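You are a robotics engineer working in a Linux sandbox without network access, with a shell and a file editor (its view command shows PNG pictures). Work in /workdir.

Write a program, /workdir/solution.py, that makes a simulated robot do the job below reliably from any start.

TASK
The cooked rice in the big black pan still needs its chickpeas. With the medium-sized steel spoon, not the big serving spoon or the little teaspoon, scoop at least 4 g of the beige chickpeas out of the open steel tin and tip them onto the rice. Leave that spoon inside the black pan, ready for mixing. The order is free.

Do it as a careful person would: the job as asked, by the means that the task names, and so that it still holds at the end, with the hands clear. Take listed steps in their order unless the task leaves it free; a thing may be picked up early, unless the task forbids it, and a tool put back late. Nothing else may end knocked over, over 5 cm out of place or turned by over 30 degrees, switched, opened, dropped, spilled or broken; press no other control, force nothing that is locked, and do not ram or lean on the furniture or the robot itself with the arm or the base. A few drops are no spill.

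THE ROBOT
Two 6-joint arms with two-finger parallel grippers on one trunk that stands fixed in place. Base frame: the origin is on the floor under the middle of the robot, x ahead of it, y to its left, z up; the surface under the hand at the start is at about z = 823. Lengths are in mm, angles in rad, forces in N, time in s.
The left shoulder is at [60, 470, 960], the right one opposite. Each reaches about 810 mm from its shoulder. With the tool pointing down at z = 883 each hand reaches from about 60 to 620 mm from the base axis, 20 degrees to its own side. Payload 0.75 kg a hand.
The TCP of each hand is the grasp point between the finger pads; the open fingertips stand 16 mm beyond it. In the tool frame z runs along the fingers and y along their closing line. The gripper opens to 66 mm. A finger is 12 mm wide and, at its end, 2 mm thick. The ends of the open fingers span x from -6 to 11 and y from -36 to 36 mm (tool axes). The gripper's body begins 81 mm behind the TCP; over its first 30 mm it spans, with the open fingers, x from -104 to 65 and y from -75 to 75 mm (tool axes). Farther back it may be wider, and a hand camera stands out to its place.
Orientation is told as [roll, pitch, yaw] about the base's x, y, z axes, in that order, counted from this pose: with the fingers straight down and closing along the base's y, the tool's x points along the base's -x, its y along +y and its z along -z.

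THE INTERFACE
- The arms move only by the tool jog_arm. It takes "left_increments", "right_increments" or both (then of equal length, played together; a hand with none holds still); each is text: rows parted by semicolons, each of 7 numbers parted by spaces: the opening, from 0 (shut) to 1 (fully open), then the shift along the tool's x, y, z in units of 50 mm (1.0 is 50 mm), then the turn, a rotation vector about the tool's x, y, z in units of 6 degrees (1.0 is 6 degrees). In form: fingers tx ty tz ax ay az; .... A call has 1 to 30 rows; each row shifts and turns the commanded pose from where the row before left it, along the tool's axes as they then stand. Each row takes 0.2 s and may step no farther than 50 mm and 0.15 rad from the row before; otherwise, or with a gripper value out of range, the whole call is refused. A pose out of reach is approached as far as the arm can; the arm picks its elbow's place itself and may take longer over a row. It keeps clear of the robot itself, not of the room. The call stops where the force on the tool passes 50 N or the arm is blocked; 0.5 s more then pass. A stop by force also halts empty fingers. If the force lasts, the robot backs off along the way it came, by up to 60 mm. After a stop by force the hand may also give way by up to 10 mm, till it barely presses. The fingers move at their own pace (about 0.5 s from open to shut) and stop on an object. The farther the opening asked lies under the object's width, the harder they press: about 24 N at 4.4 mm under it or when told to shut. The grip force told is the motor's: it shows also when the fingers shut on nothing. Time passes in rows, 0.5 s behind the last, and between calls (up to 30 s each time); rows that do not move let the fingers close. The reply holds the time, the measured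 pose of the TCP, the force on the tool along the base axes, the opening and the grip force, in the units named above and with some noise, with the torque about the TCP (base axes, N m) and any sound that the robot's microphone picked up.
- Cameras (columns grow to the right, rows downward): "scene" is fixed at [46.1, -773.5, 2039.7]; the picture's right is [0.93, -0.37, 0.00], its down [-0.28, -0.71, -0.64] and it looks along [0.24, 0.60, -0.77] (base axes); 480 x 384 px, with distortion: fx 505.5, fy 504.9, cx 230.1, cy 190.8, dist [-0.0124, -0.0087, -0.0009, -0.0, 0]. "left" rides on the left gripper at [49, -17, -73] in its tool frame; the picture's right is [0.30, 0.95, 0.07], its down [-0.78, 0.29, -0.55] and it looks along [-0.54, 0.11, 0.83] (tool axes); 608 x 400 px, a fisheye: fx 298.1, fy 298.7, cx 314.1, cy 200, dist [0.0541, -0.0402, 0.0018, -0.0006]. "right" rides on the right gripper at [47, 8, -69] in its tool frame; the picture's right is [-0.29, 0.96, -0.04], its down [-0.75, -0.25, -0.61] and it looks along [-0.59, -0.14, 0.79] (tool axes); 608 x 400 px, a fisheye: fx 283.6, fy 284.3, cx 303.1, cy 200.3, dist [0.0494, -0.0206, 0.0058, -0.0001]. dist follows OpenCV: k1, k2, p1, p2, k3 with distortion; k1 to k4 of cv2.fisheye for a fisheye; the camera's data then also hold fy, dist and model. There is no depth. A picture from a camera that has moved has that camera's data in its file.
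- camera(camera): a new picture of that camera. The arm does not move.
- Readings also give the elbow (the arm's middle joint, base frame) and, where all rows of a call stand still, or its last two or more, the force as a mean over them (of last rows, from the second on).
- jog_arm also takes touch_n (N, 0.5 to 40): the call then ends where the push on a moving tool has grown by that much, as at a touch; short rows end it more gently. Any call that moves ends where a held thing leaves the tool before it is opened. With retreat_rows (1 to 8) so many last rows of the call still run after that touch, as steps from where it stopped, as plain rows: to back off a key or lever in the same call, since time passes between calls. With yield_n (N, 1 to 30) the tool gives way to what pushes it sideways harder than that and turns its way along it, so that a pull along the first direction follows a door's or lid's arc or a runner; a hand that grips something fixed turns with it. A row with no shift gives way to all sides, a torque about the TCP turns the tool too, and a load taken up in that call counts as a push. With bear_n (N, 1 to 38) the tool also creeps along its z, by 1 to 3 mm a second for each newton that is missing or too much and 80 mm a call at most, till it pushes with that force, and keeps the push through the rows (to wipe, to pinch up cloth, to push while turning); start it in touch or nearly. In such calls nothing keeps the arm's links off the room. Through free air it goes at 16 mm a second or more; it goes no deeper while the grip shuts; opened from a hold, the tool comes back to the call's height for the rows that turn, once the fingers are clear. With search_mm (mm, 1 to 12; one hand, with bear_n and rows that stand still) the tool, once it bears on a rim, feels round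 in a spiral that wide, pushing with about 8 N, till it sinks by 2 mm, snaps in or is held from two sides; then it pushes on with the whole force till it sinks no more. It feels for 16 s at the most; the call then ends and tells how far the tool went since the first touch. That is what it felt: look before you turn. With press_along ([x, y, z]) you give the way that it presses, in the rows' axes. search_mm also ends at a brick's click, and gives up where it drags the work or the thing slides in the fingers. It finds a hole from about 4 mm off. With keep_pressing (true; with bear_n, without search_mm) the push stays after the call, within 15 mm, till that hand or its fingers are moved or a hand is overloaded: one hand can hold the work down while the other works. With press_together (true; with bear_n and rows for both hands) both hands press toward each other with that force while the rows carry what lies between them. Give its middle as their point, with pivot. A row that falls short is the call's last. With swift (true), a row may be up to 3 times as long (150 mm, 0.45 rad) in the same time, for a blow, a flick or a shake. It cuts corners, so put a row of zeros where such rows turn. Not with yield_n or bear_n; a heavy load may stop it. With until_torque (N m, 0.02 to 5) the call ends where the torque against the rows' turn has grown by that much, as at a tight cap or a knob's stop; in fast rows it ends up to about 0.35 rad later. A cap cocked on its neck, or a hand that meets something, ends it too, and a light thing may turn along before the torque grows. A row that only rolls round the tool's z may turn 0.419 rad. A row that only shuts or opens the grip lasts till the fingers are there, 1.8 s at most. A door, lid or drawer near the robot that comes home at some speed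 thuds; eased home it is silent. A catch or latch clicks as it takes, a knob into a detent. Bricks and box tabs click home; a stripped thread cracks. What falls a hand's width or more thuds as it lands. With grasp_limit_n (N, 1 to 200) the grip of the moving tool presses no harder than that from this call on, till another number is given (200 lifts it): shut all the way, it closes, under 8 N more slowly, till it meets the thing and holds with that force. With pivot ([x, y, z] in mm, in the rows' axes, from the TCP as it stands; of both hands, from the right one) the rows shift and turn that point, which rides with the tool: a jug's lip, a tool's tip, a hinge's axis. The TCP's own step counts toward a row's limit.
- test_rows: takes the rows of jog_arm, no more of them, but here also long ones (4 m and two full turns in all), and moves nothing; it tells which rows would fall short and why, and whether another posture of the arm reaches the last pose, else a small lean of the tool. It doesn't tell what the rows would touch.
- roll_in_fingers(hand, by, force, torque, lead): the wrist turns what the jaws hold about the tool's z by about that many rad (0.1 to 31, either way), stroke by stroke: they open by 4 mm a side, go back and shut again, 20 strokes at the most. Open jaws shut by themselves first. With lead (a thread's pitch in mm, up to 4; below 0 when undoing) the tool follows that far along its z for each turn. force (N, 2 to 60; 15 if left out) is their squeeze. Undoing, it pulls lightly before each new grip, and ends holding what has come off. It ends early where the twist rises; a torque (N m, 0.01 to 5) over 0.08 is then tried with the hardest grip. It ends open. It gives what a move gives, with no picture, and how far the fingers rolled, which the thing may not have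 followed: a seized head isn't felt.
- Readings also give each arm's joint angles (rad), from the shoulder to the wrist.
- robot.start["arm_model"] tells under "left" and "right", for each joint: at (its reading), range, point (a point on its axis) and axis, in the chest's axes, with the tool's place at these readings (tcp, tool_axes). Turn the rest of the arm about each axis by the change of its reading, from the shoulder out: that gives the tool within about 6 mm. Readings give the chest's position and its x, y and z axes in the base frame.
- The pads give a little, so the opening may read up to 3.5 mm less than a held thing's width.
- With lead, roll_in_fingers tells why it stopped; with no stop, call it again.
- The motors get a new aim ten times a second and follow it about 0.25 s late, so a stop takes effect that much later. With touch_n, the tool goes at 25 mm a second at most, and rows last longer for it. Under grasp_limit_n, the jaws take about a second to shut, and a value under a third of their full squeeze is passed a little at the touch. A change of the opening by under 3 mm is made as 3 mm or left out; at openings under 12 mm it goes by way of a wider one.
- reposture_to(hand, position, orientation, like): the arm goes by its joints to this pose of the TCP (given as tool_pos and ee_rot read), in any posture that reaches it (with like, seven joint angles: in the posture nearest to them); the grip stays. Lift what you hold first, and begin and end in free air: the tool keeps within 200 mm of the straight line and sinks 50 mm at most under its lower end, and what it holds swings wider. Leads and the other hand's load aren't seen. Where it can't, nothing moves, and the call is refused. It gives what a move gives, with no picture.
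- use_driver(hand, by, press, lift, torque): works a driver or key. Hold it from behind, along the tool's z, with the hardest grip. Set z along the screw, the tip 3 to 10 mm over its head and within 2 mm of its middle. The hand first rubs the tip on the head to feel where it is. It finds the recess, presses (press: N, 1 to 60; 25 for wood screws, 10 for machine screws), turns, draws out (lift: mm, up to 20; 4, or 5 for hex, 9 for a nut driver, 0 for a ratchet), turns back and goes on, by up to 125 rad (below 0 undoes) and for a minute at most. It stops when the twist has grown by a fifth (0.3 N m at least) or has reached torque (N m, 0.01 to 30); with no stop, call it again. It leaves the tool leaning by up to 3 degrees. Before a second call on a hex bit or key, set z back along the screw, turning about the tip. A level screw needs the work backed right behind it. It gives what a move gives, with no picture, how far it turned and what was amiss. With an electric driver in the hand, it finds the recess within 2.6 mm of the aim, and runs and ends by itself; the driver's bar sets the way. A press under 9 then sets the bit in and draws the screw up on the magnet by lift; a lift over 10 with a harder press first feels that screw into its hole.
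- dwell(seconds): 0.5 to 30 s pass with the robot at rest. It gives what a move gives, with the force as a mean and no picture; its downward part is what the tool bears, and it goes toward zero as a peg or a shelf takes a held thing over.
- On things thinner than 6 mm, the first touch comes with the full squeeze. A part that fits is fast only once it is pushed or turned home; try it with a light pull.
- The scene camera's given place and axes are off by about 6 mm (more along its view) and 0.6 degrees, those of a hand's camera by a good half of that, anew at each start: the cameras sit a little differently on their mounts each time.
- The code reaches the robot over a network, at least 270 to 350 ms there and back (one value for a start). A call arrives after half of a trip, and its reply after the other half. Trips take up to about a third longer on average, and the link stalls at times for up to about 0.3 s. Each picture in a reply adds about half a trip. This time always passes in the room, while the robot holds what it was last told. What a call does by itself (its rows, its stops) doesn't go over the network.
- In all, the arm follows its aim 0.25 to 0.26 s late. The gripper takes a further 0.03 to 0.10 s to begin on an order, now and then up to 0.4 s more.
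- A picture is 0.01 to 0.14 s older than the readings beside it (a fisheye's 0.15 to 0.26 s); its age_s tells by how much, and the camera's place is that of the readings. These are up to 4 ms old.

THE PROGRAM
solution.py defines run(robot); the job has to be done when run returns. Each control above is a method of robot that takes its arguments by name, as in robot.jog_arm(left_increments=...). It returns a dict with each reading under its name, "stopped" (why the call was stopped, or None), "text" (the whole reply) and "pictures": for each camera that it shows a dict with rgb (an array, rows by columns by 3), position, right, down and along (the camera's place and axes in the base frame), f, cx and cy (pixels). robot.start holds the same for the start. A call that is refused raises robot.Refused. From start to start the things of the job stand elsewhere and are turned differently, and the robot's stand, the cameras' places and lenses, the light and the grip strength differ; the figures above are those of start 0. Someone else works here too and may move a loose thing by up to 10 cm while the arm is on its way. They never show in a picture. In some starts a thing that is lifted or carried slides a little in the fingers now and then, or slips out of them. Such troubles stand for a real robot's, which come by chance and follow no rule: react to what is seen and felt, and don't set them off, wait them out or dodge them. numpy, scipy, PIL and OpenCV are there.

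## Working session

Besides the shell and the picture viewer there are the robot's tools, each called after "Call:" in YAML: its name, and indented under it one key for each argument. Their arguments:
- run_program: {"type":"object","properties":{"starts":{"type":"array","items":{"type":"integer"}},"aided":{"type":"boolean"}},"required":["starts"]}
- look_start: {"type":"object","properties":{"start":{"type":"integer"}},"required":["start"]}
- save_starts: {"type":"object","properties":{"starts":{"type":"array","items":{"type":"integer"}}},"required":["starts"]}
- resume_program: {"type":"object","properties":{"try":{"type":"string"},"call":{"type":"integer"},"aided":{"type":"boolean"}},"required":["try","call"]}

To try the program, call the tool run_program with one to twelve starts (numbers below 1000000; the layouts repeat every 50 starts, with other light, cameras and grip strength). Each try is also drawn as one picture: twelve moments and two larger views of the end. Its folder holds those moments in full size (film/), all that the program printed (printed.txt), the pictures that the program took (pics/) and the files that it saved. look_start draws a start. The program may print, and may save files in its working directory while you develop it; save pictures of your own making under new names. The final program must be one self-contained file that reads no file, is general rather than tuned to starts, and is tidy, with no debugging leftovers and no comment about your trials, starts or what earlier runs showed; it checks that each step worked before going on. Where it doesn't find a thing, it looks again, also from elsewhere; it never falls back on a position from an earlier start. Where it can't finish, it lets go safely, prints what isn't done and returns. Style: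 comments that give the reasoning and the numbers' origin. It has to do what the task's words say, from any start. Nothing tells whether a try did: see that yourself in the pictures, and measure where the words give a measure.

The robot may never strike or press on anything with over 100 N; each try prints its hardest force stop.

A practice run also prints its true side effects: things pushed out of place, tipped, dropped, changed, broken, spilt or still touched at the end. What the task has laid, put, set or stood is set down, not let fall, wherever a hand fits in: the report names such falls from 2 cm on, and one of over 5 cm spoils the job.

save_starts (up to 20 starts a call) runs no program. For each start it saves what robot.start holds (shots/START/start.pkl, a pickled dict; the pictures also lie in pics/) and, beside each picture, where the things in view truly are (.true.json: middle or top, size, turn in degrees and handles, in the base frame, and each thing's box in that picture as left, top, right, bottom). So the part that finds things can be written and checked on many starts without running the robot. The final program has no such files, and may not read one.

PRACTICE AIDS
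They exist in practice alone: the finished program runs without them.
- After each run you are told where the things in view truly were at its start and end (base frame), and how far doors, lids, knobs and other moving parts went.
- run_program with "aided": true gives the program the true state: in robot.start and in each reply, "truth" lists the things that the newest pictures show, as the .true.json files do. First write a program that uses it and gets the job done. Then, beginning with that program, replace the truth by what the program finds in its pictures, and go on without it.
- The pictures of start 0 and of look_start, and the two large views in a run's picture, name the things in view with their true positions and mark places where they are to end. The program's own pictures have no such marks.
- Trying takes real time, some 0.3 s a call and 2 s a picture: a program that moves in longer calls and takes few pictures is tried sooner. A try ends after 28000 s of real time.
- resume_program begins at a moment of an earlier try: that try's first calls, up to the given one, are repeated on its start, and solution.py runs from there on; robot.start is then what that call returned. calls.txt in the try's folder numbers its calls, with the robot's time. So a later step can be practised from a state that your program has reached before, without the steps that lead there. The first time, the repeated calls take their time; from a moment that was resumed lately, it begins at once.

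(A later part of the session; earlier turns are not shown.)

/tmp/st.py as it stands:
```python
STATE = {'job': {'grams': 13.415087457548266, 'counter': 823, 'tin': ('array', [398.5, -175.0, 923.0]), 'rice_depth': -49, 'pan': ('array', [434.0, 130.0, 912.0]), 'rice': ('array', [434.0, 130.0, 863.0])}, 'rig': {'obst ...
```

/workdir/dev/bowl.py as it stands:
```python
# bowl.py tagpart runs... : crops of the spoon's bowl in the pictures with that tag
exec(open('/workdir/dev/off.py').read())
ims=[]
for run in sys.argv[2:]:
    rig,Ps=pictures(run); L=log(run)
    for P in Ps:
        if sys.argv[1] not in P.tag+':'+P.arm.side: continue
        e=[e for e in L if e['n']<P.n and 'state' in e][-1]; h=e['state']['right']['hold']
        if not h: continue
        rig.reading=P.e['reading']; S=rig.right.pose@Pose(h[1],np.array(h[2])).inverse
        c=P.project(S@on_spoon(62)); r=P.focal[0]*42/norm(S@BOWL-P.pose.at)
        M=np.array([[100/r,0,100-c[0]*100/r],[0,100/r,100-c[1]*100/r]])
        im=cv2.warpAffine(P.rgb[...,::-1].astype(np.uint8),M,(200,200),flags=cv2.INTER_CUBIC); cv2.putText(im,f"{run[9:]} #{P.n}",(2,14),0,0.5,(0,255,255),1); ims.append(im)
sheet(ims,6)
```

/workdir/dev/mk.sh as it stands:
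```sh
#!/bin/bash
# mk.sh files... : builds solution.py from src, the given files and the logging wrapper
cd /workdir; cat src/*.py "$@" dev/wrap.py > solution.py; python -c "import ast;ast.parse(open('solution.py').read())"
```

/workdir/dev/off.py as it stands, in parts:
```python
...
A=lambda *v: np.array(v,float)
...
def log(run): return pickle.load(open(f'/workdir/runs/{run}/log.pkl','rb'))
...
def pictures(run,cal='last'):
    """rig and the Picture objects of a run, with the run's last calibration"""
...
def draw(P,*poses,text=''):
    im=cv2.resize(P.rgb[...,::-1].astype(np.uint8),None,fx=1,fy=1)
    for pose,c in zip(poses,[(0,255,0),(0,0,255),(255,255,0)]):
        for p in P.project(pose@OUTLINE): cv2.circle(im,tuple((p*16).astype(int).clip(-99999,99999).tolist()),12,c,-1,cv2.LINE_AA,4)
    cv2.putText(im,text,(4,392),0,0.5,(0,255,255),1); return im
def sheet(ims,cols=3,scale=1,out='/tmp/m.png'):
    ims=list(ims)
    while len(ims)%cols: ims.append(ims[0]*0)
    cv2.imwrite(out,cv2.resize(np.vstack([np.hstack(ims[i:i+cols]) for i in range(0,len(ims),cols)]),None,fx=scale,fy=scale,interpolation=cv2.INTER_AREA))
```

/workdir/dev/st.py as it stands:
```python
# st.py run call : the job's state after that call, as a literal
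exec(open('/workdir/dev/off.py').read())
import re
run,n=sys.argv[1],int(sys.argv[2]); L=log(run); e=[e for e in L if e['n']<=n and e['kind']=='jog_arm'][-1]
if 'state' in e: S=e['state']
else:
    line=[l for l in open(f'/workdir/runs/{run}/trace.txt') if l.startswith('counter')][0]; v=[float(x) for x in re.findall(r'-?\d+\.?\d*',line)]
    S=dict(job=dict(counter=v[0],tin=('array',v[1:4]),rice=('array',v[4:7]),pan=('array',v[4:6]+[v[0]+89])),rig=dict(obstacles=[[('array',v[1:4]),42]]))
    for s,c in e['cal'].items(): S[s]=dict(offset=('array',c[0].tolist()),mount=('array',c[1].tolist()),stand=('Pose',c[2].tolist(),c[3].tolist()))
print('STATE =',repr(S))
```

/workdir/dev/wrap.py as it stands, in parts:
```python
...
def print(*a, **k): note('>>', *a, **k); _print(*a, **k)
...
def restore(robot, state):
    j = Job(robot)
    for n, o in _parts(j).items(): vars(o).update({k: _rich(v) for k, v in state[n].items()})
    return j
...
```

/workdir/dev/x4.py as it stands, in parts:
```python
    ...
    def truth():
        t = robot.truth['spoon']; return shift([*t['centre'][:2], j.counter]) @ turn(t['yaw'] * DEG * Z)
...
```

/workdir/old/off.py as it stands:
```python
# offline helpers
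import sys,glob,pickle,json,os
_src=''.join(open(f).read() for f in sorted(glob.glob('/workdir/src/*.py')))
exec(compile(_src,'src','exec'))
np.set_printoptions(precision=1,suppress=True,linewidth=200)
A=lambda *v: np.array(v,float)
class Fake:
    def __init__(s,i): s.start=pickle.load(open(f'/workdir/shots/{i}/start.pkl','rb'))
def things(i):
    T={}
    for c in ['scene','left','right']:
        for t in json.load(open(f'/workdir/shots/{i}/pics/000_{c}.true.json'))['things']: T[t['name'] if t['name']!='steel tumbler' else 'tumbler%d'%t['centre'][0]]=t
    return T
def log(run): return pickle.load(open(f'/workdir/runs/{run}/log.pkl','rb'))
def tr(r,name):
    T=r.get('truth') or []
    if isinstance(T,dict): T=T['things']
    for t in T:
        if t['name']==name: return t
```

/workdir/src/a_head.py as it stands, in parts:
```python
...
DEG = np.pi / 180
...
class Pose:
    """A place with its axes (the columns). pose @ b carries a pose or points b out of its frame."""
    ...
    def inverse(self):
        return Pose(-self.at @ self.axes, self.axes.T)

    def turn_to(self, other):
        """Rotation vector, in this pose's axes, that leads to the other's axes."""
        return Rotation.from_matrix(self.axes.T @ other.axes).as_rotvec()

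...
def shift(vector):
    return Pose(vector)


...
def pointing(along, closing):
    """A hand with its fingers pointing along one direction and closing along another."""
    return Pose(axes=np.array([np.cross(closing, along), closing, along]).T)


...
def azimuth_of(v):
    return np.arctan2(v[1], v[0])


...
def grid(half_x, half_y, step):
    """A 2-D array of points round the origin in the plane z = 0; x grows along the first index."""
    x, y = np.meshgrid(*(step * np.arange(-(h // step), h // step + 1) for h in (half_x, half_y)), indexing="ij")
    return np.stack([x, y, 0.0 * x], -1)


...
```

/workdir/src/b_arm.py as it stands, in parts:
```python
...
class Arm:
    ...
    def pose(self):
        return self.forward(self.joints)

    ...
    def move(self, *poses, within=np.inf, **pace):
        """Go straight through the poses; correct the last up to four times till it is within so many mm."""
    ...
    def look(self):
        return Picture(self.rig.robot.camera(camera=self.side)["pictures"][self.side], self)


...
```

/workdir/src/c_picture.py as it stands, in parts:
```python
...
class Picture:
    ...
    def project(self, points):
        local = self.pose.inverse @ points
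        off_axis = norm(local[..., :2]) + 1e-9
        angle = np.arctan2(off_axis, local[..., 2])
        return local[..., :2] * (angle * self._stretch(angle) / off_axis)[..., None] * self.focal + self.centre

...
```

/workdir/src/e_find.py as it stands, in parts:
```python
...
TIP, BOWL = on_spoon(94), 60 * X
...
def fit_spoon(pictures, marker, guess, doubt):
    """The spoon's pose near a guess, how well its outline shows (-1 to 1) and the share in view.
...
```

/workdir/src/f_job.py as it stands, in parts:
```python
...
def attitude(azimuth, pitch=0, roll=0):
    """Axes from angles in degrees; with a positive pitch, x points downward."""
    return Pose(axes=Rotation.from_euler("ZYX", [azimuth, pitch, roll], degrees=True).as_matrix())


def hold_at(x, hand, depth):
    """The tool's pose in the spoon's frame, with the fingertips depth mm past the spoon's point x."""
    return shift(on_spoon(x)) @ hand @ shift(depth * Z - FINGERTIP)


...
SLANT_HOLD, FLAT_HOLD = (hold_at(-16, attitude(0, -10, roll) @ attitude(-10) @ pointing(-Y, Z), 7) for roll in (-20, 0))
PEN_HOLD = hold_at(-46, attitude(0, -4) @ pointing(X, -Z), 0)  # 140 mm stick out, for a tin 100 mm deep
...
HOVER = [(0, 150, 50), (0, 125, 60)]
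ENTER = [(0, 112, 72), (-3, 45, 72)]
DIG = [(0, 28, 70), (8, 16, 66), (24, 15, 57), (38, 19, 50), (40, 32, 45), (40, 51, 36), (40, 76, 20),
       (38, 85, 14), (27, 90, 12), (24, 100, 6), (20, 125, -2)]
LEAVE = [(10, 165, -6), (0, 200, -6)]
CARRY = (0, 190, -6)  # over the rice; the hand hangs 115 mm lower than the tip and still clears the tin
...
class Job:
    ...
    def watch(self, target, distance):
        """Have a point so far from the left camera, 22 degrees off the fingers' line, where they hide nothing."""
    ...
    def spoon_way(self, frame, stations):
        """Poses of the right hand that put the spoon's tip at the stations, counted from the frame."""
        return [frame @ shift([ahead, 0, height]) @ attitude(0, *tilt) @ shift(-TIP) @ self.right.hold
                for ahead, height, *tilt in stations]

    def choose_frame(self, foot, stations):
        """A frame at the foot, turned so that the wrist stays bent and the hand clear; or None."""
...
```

View /tmp/m.png

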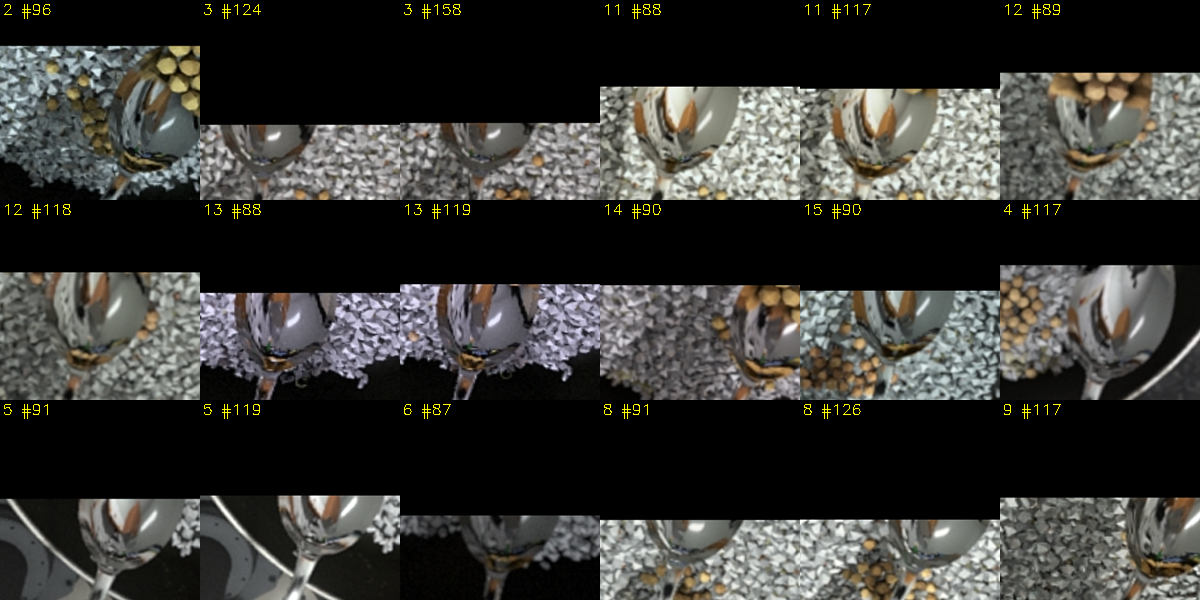

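```bash
cd /workdir && python dev/bowl.py attempt/look:left $(ls runs | grep "^03[01]")
```

```text
(no output)
```

View /tmp/m.png

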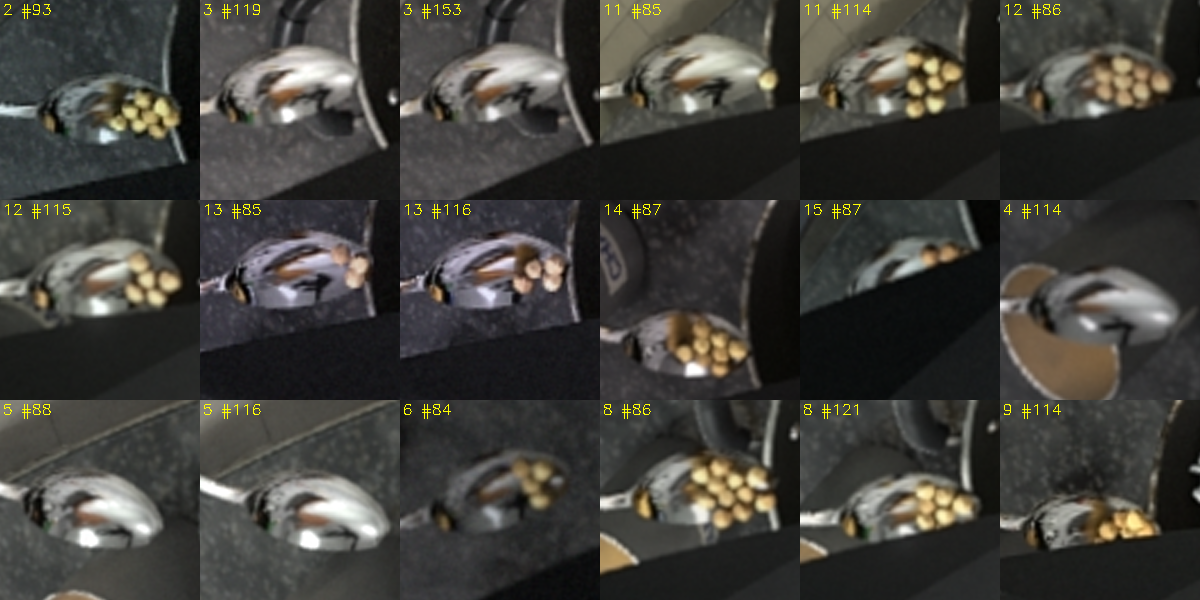

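```bash
cd /workdir && grep -h "^way" runs/031_start[45]/trace.txt | sort -u | head; cat dev/x5.py; python dev/st.py 031_start8 81 > /tmp/st.py; cat > dev/x6.py <<'E'

def run(robot):
    job = restore(robot, STATE); right = job.right
    stations = [(0, 200, -6), (0, 100, 8), (0, 40, 25), (0, 22, 38), (0, 22, 52), (0, 26, 52, 88), (0, 120, 52)]
    frame = job.choose_frame(np.array([370, -330, job.counter]), stations[:2])
    way = job.spoon_way(frame, stations)
    right.move(way[0], speed=60, spin=0.3)
    right.move(*way, speed=50, spin=0.3)
    right.look()
    job.watch(np.array([370, -330, job.counter]), 380)
    job.left.look()
E
dev/mk.sh /tmp/st.py dev/x6.py
```

```text
way [350.5  59.  811. ] -25 (-3, 45, 72)
way [350.5  60.5 811. ] -25 (-3, 45, 72)
way [395.5 283.5 853. ] -15 (0, 35, 38)
way [511.  -11.5 811. ] -15 (-3, 45, 72)
way [511. -10. 811.] -15 (-3, 45, 72)
way [514.  -11.5 811. ] -15 (-3, 45, 72)
way [545. 176. 856.] -25 (0, 35, 38)
way [545.1 178.  856. ] -25 (0, 35, 38)

def run(robot):
    j = restore(robot, STATE); R, L = j.right, j.left; d = j.dev_shift = np.array([-5.5, 5, 2])
    R.move(backed(R.pose, 80))
    def h(arm): return arm.pose.inverse @ (d + robot.truth['spoon']['handles'][0])
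    def st(): 
        v = h(R); return f"{R.opening} {v[0]:.0f},{v[2]:.0f}"
    def retrue(arm):
        t = robot.truth['spoon']; S = arm.spoon; dy = (t['yaw'] - azimuth_of(S.x) / DEG) * 0.94; hh = S.inverse @ (d + t['handles'][0])
        arm.hold = (S @ shift([hh[0], hh[1], 0]) @ attitude(dy) @ shift(26.5 * X)).inverse @ arm.pose; return dy
    M = shift([345, 110, j.counter + 195]) @ attitude(35, 20)
    for x, side, yaw, force in TRIALS:
        retrue(L); L.move(M @ L.hold); retrue(L)
        hold = hold_at(x, attitude(0, -4) @ attitude(yaw) @ pointing(X, -Z), 0) @ shift(-side * X); out = [(x, side, yaw, force)]
        R.width = 30; R.move(backed(L.spoon @ hold, 70)); R.move(L.spoon @ hold, within=1.5, speed=80)
        j.rig.robot._r.jog_arm(right_increments='0 0 0 0 0 0 0', grasp_limit_n=force); j.shut_on_spoon(R, hold); j.let_go(L, 44); home = L.pose
        L.move(shift([-20, 200, 0]) @ home); out.append(st()); S = R.spoon
        for dd, a in [([40, -160, 0], (-10, 30)), ([40, -160, -10], (-15, -20)), ([60, -40, 20], (-15, -20)), ([0, 0, 0], (0, 0)), ([40, -160, 0], (-10, 30)), ([0, 0, 0], (0, 0))]:
            R.move(shift(dd) @ S @ attitude(*a) @ R.hold, speed=60, spin=0.3); out.append(st())
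        out.append(f"yaw {retrue(R):.0f}"); note('>>', *out, sep=' | ')
        L.move(home); L.move(R.spoon @ EDGE_HOLD, within=2); j.shut_on_spoon(L, EDGE_HOLD); j.let_go(R, 30)
TRIALS = [(-46, -3, 0, 200), (-46, -5, 0, 200), (-54, -3, 0, 200), (-46, -4, 0, 200), (-54, -5, 0, 200)] * 2 + [(-46, -7, 0, 200), (-46, -8, 0, 200)] * 3
```

Call:
resume_program:
  try: "031_start8"
  call: 81
  aided: true

```text
start 8: the program ran to its end; ended at 211 s after 0 calls; force stops 0; side effects: spilled 15 ml or g; dessert spoon is still touched; something was spilt; picture: runs/032_start8/film.png
truly, at the start (base frame, mm): spoon middle [323.0, -325.0, 831.0], turned 113.0 degrees; chickpea tin middle [321.0, -157.0, 872.0], turned 132.0 degrees; black cooking pan middle [443.0, 102.0, 878.0], turned 180.0 degrees; steel tumbler middle [472.0, -212.0, 868.0], turned -146.0 degrees; steel tumbler middle [542.0, -286.0, 868.0], turned -137.0 degrees
truly, at the end (base frame, mm): spoon middle [240.0, -197.0, 1002.0], turned 24.0 degrees; chickpea tin middle [324.0, -156.0, 872.0], turned 132.0 degrees; black cooking pan middle [443.0, 102.0, 878.0], turned 180.0 degrees; steel tumbler middle [472.0, -212.0, 868.0], turned -146.0 degrees; steel tumbler middle [542.0, -286.0, 868.0], turned -137.0 degrees; chickpea tin lid middle [615.0, 349.0, 830.0], turned -46.0 degrees
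truly, parts that move: rice cooker heat dial turns from 210 (shut) to 0 (open) degrees: 210 at the start, 210 to 210 on the way, 210 at the end
CRASH IndexError('list index out of range')
```

```bash
cd /workdir && tail -6 runs/032_start8/trace.txt | head -4; cat > dev/heap.py <<'E'
# heap.py runs... : plan views of the rice in the weighing pictures
exec(open('/workdir/dev/off.py').read())
ims=[]
for run in sys.argv[2:]:
    rig,Ps=pictures(run); L=log(run)
    for P in Ps:
        if 'attempt/look' not in P.tag: continue
        e=[e for e in L if e['n']<P.n and 'state' in e][-1]; rice=A(*e['state']['job']['rice'][1])
        g=grid(150,150,0.5)+rice; px=P.project(g).astype(np.float32)
        im=cv2.remap(P.rgb[...,::-1].astype(np.uint8),px[...,0],px[...,1],cv2.INTER_CUBIC); cv2.putText(im,f"{run[9:]} #{P.n}",(2,14),0,0.5,(0,255,255),1); ims.append(im)
        if sys.argv[1]=='first': break
sheet(ims,2 if len(ims)<5 else 3,1 if len(ims)<5 else 0.8)
E
python dev/heap.py first 031_start8 031_start12 031_start15 031_start5
```

```text
  File "solution.py", line 936, in choose_frame
    note('way', foot, offset, stations[3])
                              ~~~~~~~~^^^
IndexError: list index out of rangeTraceback (most recent call last):
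  File "/workdir/dev/heap.py", line 8, in <module>
    e=[e for e in L if e['n']<P.n and 'state' in e][-1]; rice=A(*e['state']['job']['rice'][1])
                                                                 ~~~~~~~~~~~~~~~~~~~~~~~~~^^^
TypeError: 'NoneType' object is not subscriptable
```

View /tmp/m.png

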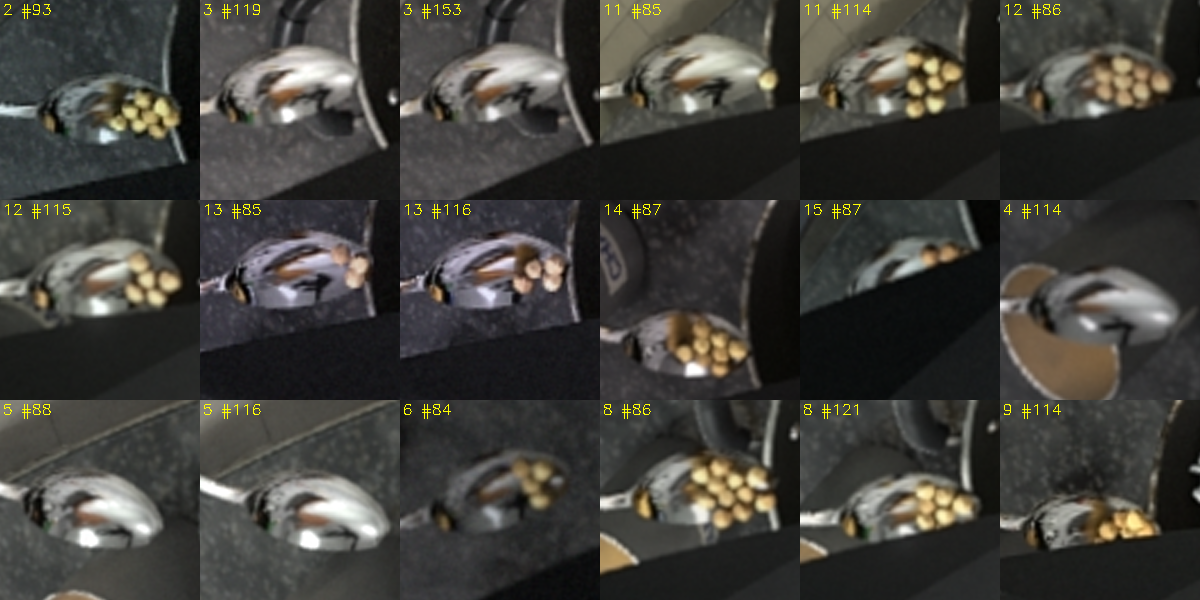

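```bash
cd /workdir && sed -i "s/if 'attempt\/look' not in P.tag/if not P.tag.endswith(('attempt\/look','weigh\/look'))/" dev/heap.py && python dev/heap.py first 031_start8 031_start12 031_start15 031_start5
```

```text
(no output)
```

View /tmp/m.png

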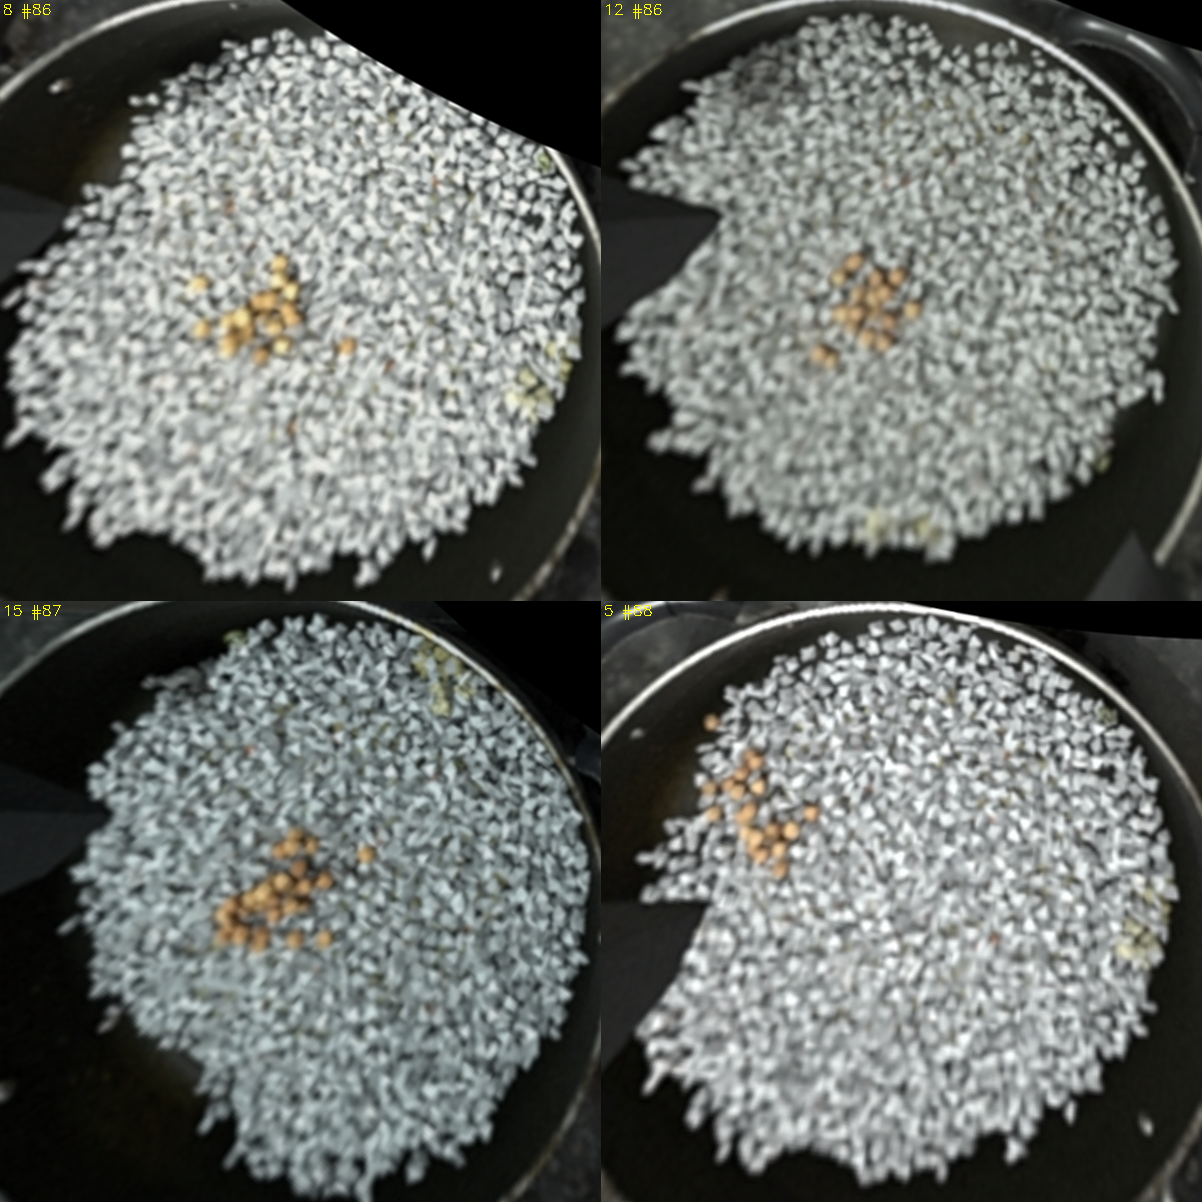

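```bash
cd /workdir && cat > dev/rev.py <<'E'
# rev.py runs... : reviews of the hold against the truth
exec(open('/workdir/dev/off.py').read())
ims=[]
for run in sys.argv[2:]:
    rig,Ps=pictures(run); L=log(run)
    for P in Ps:
        if 'review_hold' not in P.tag or P.arm.side not in sys.argv[1]: continue
        e=[e for e in L if e['n']<P.n and 'state' in e][-1]; arm=P.arm.other; h=e['state'][arm.side]['hold']; d=A(*e['state']['job']['dev_shift'][1])
        rig.reading=P.e['reading']; hold=Pose(h[1],np.array(h[2])) if arm.side=='right' else FLAT_HOLD; S=arm.pose@hold.inverse
        t=P.truth['spoon']; hh=S.inverse@(d+t['handles'][0]); x=S.x.copy()
        dy=min(np.arange(-40,40,0.5),key=lambda a:abs((azimuth_of((S@attitude(a)).x)/DEG-t['yaw']+180)%360-180))
        T=S@shift([hh[0],hh[1],0])@attitude(dy)@shift(26.5*X)
        F,c,sh=fit_spoon([P],sleekness if arm.side=='right' else brightness,S,(4,8,0,0,0,4))
        print(run[9:],P.n,'true',(S.inverse@T).at[:2],dy,'z',round(hh[2]),'fit',(S.inverse@F).at[:2],round(S.turn_to(F)[2]/DEG,1),'err',(T.inverse@F@(-16*X)+16*X)[:2],round(c,2),round(sh,2))
        ims.append(draw(P,F,S,text=f'{run[9:]} {c:.2f}'))
sheet(ims[:12],3,0.7)
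E
python dev/rev.py left $(ls runs | grep "^03[01]"); grep -h -A1 "cam right.*review" runs/03[01]*/trace.txt | grep ^review | sed 's/  */ /g'
```

```text
2 96 true [  6.9 -11.2] -10.0 z 6 fit [  6.3 -13.8] -7.9 err [-0.2 -3.3] 0.5 0.9
3 124 true [-1.6  2.3] 3.5 z 6 fit [-3.  6.] 7.5 err [-1.1  2.7] 0.55 0.75
3 158 true [ 0. -3.] 0.5 z 6 fit [-3.5  1.8] 3.4 err [-3.5  4.1] 0.55 0.75
11 88 true [-2.2  1.1] 2.0 z 6 fit [-4.8  0.7] 1.6 err [-2.6 -0.1] 0.55 0.82
11 117 true [-5.   1.4] 1.0 z 7 fit [3.7 1.7] 1.2 err [8.8 0.1] 0.53 0.81
12 89 true [-1.5  0.7] 0.5 z 5 fit [-1.7 -1.1] -1.0 err [-0.2 -1.4] 0.5 0.84
12 118 true [-1.4  1.3] 1.0 z 5 fit [-1.6 -1. ] -0.5 err [-0.3 -1.9] 0.48 0.84
13 88 true [-0.8  1.3] 4.0 z 5 fit [-4.4 -0. ] 3.7 err [-3.6 -1. ] 0.52 0.81
13 119 true [-0.4  2.4] 2.5 z 6 fit [-4.1  1. ] 3.5 err [-3.7 -1.5] 0.51 0.83
14 90 true [  6.1 -17.5] -13.5 z 7 fit [  6.5 -19.1] -11.2 err [ 0.7 -2.1] 0.65 0.82
15 90 true [ 4.2 -1. ] -2.0 z 5 fit [ 2.3 -0.2] -1.9 err [-1.9  0.7] 0.54 0.81
4 117 true [ 0.7 -2.6] -2.5 z 7 fit [ 1.8 -6.2] -2.5 err [ 1.3 -3.6] 0.46 0.87
5 91 true [ 3.1 -6. ] -5.5 z 7 fit [ 1.3 -5.6] -3.5 err [-1.9 -0.4] 0.4 0.81
5 119 true [ 9.2 -5.6] -5.0 z 7 fit [ 8.9 -5.7] -3.9 err [-0.3 -0.3] 0.42 0.81
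6 87 true [-1.1 -5.4] -1.0 z 6 fit [-3.  -4.7] -1.8 err [-1.9  0.9] 0.55 0.76
8 91 true [ 2.7 -0. ] 1.0 z 8 fit [-1.6  1. ] 2.0 err [-4.3  0.9] 0.56 0.75
8 126 true [ 6.2 -9.3] -6.0 z 7 fit [ 5.  -8.2] -2.3 err [-1.3 -0.1] 0.57 0.75
9 117 true [ 10.3 -18.5] -13.0 z 8 fit [ 20.4 -20. ] -10.6 err [10.1  0.1] 0.59 0.81
review [ 0. -1. 0.] [-0. 0. 2.3] 0.81 0.79
review [0.4 0.6 0. ] [ 0. -0. 4.] 0.82 0.91
review [ 3.4 -1.1 0. ] [0. 0. 0.8] 0.82 0.96
review [ 1.5 -2.1 0. ] [-0. -0. 0.4] 0.83 0.91
review [ 2. -1.1 0. ] [-0. 0. 2.8] 0.74 0.91
review [ 1.2 -2.5 0. ] [-0. 0. 3.] 0.87 0.79
review [ 0.2 -0.7 0. ] [-0. -0. -0.8] 0.73 0.88
review [ 1.5 -1. 0. ] [-0. -0. 2.2] 0.89 0.79
review [ 0.5 -0.7 0. ] [-0. -0. 1.6] 0.78 0.81
review [-1.8 -0.7 0. ] [-0. 0. -1.9] 0.66 0.63
review [ 1. -0.5 0. ] [0. 0. 1.2] 0.79 0.9
review [-1.2 0.9 0. ] [-0. 0. -1.6] 0.82 0.82
```

```bash
cd /workdir && cat > dev/own.py <<'E'
exec(open('/workdir/dev/off.py').read())
def cases(runs,tag='scoop/look'):
  for run in runs:
    rig,Ps=pictures(run); L=log(run)
    for P in Ps:
        if tag not in P.tag: continue
        e=[e for e in L if e['n']<P.n and 'state' in e][-1]; arm=rig.right; h=e['state']['right']['hold']; d=A(*e['state']['job']['dev_shift'][1])
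        rig.reading=P.e['reading']; S=arm.pose@Pose(h[1],np.array(h[2])).inverse
        t=P.truth['spoon']; hh=S.inverse@(d+t['handles'][0])
        dy=min(np.arange(-40,40,0.5),key=lambda a:abs((azimuth_of((S@attitude(0,5)@attitude(a)).x)/DEG-t['yaw']+180)%360-180))
        yield run,P,S,S@shift([hh[0],hh[1],0])@attitude(dy)@shift(26.5*X)
if __name__=='__main__':
    ims=[]
    for run,P,S,T in cases(sys.argv[1:]):
        print(run,P.n,(S.inverse@T@TIP-TIP)); ims.append(cv2.resize(draw(P,T)[:200,170:440],None,fx=1.2,fy=1.2))
    sheet(ims[:16],4)
E
python dev/own.py 030_start2 031_start8 031_start9 031_start14 031_start5 031_start6
```

```text
030_start2 83 [-2.9  6.1 -0. ]
030_start2 85 [ 0.6  7.2 -0. ]
031_start8 76 [ 2.6 -3.5  0. ]
031_start8 78 [ 3.2 -2.2  0. ]
031_start8 111 [  6.2 -14.6  -0. ]
031_start8 113 [  6.7 -15.2   0. ]
031_start9 104 [1.9 1.5 0. ]
031_start9 106 [0.8 2.  0. ]
031_start14 77 [ 0.2  1.3 -0. ]
031_start14 79 [ 0.9  2.2 -0. ]
031_start5 78 [-2.1  4.7  0. ]
031_start5 80 [-3.1  7.3  0. ]
031_start5 106 [ 6.1 -5.2  0. ]
031_start5 108 [  9.6 -11.4   0. ]
031_start6 74 [ -2.5 -11.   -0. ]
031_start6 76 [-2.2 -8.4 -0. ]
```

View /tmp/m.png

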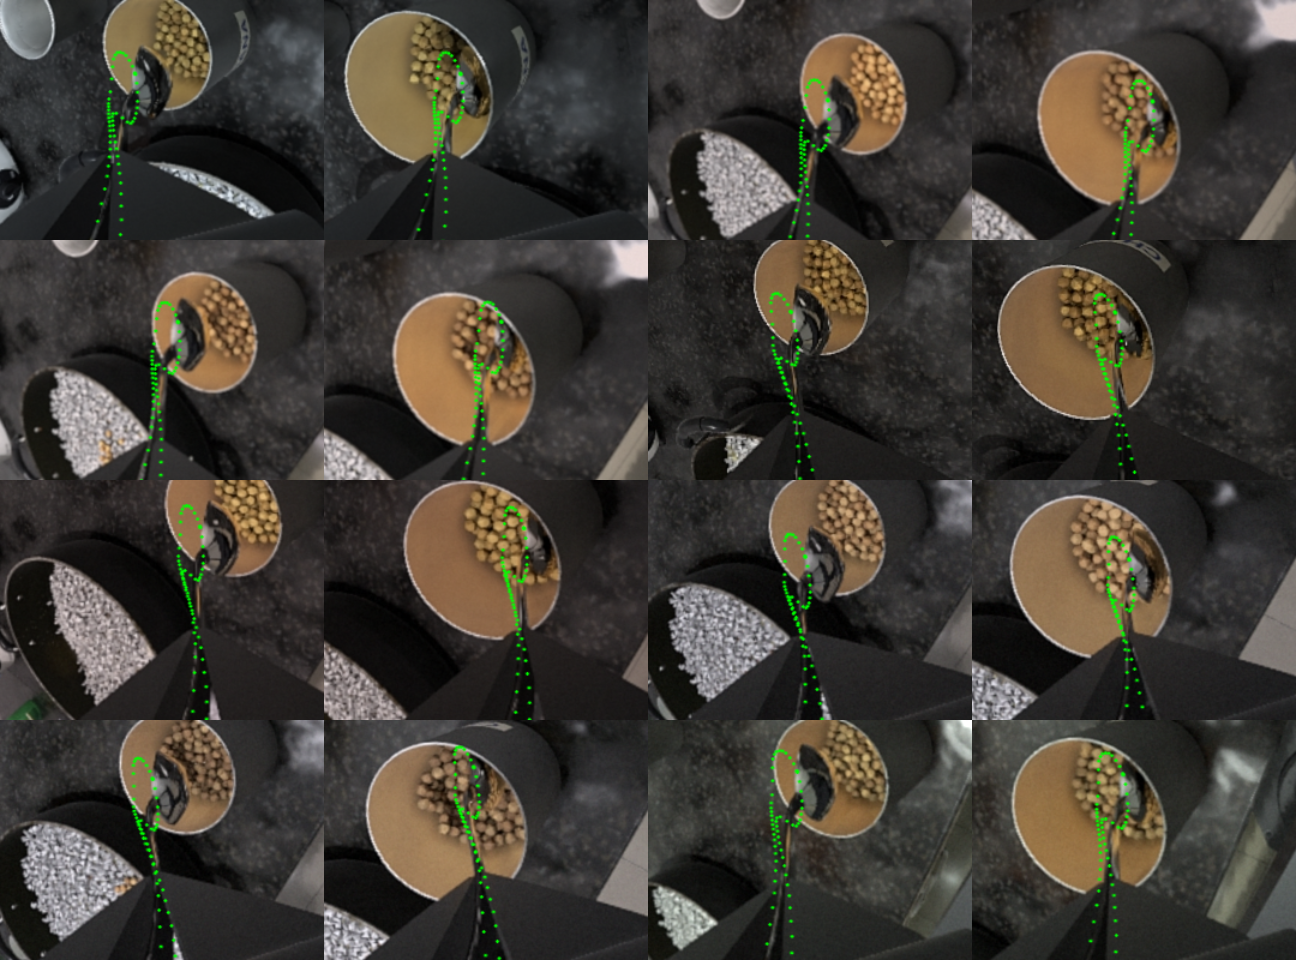

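```bash
cd /workdir && python - <<'E'
exec(open('dev/off.py').read())
N=hold_at(-46, attitude(0, -8.5) @ pointing(X, -Z), 0)
for name,S in dict(HOVER=HOVER,ENTER=ENTER,DIG=DIG,LEAVE=LEAVE,POUR=[CARRY,(0, 130, 8), (0, 60, 25), (0, 35, 38), (0, 35, 52), (0, 80, 35), (-110, 100, 35)]).items():
    print(name,[(round(P.at[0]),round(P.at[2]),p+4.5) for a,h,p in S for P in [shift([a,0,h])@attitude(0,p)@shift(-TIP)@PEN_HOLD@N.inverse@shift(TIP)]])
E
for r in 5 8 6; do grep "scoop/move" runs/031_start$r/trace.txt | sed 's/.*F\[/F[/' | head -4; done
```

```text
HOVER [(-8, 143, 54.5), (-9, 119, 64.5)]
ENTER [(-10, 108, 76.5), (-13, 41, 76.5)]
DIG [(-10, 24, 74.5), (-2, 11, 70.5), (15, 9, 61.5), (30, 12, 54.5), (32, 24, 49.5), (34, 42, 40.5), (36, 66, 24.5), (36, 74, 18.5), (25, 79, 16.5), (23, 89, 10.5), (21, 114, 2.5)]
LEAVE [(11, 154, -1.5), (1, 189, -1.5)]
POUR [(1, 179, -1.5), (-1, 119, 12.5), (-4, 50, 29.5), (-7, 26, 42.5), (-9, 28, 56.5), (-6, 71, 39.5), (-116, 91, 39.5)]
F[-12 -16  -9] | c[ 1.8  3.4 58.7] h[ 2.5 -0.6 33.6] y35 t65
F[19 24  5] | c[-0.1  3.2 58.1] h[ 0.9 -0.2 32.5] y40 t77
F[11 14 -6] | c[ 0.1  3.4 58.5] h[ 1.6 -0.8 32.4] y34 t43
F[ -3 -10   8] | c[ 5.6  4.  63.2] h[ 4.2  0.2 37.6] y29 t4
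F[ -4 -10  -8] | c[ 5.3  3.4 64.6] h[ 4.8 -0.6 39.6] y22 t65
F[0 0 6] | c[ 4.8  2.6 65.3] h[ 4.2 -1.4 38.8] y21 t76
F[4 0 6] | c[ 5.6  3.4 65.7] h[ 5.2  0.1 39.9] y24 t42
F[ 2 -5  9] | c[ 6.   4.1 65.5] h[ 5.8  0.3 39.3] y24 t3
F[ -3 -11  -8] | c[ 9.3  1.9 59.3] h[ 7.7 -2.7 33.4] y23 t65
F[2 2 7] | c[ 8.3  1.9 59. ] h[ 7.2 -1.8 33.5] y20 t77
F[ 4 14 -2] | c[ 7.6  1.8 59.6] h[ 7.1 -1.9 34.8] y29 t44
F[ 3 -6 10] | c[ 8.   1.4 61.5] h[ 7.2 -2.3 35.4] y30 t4
```

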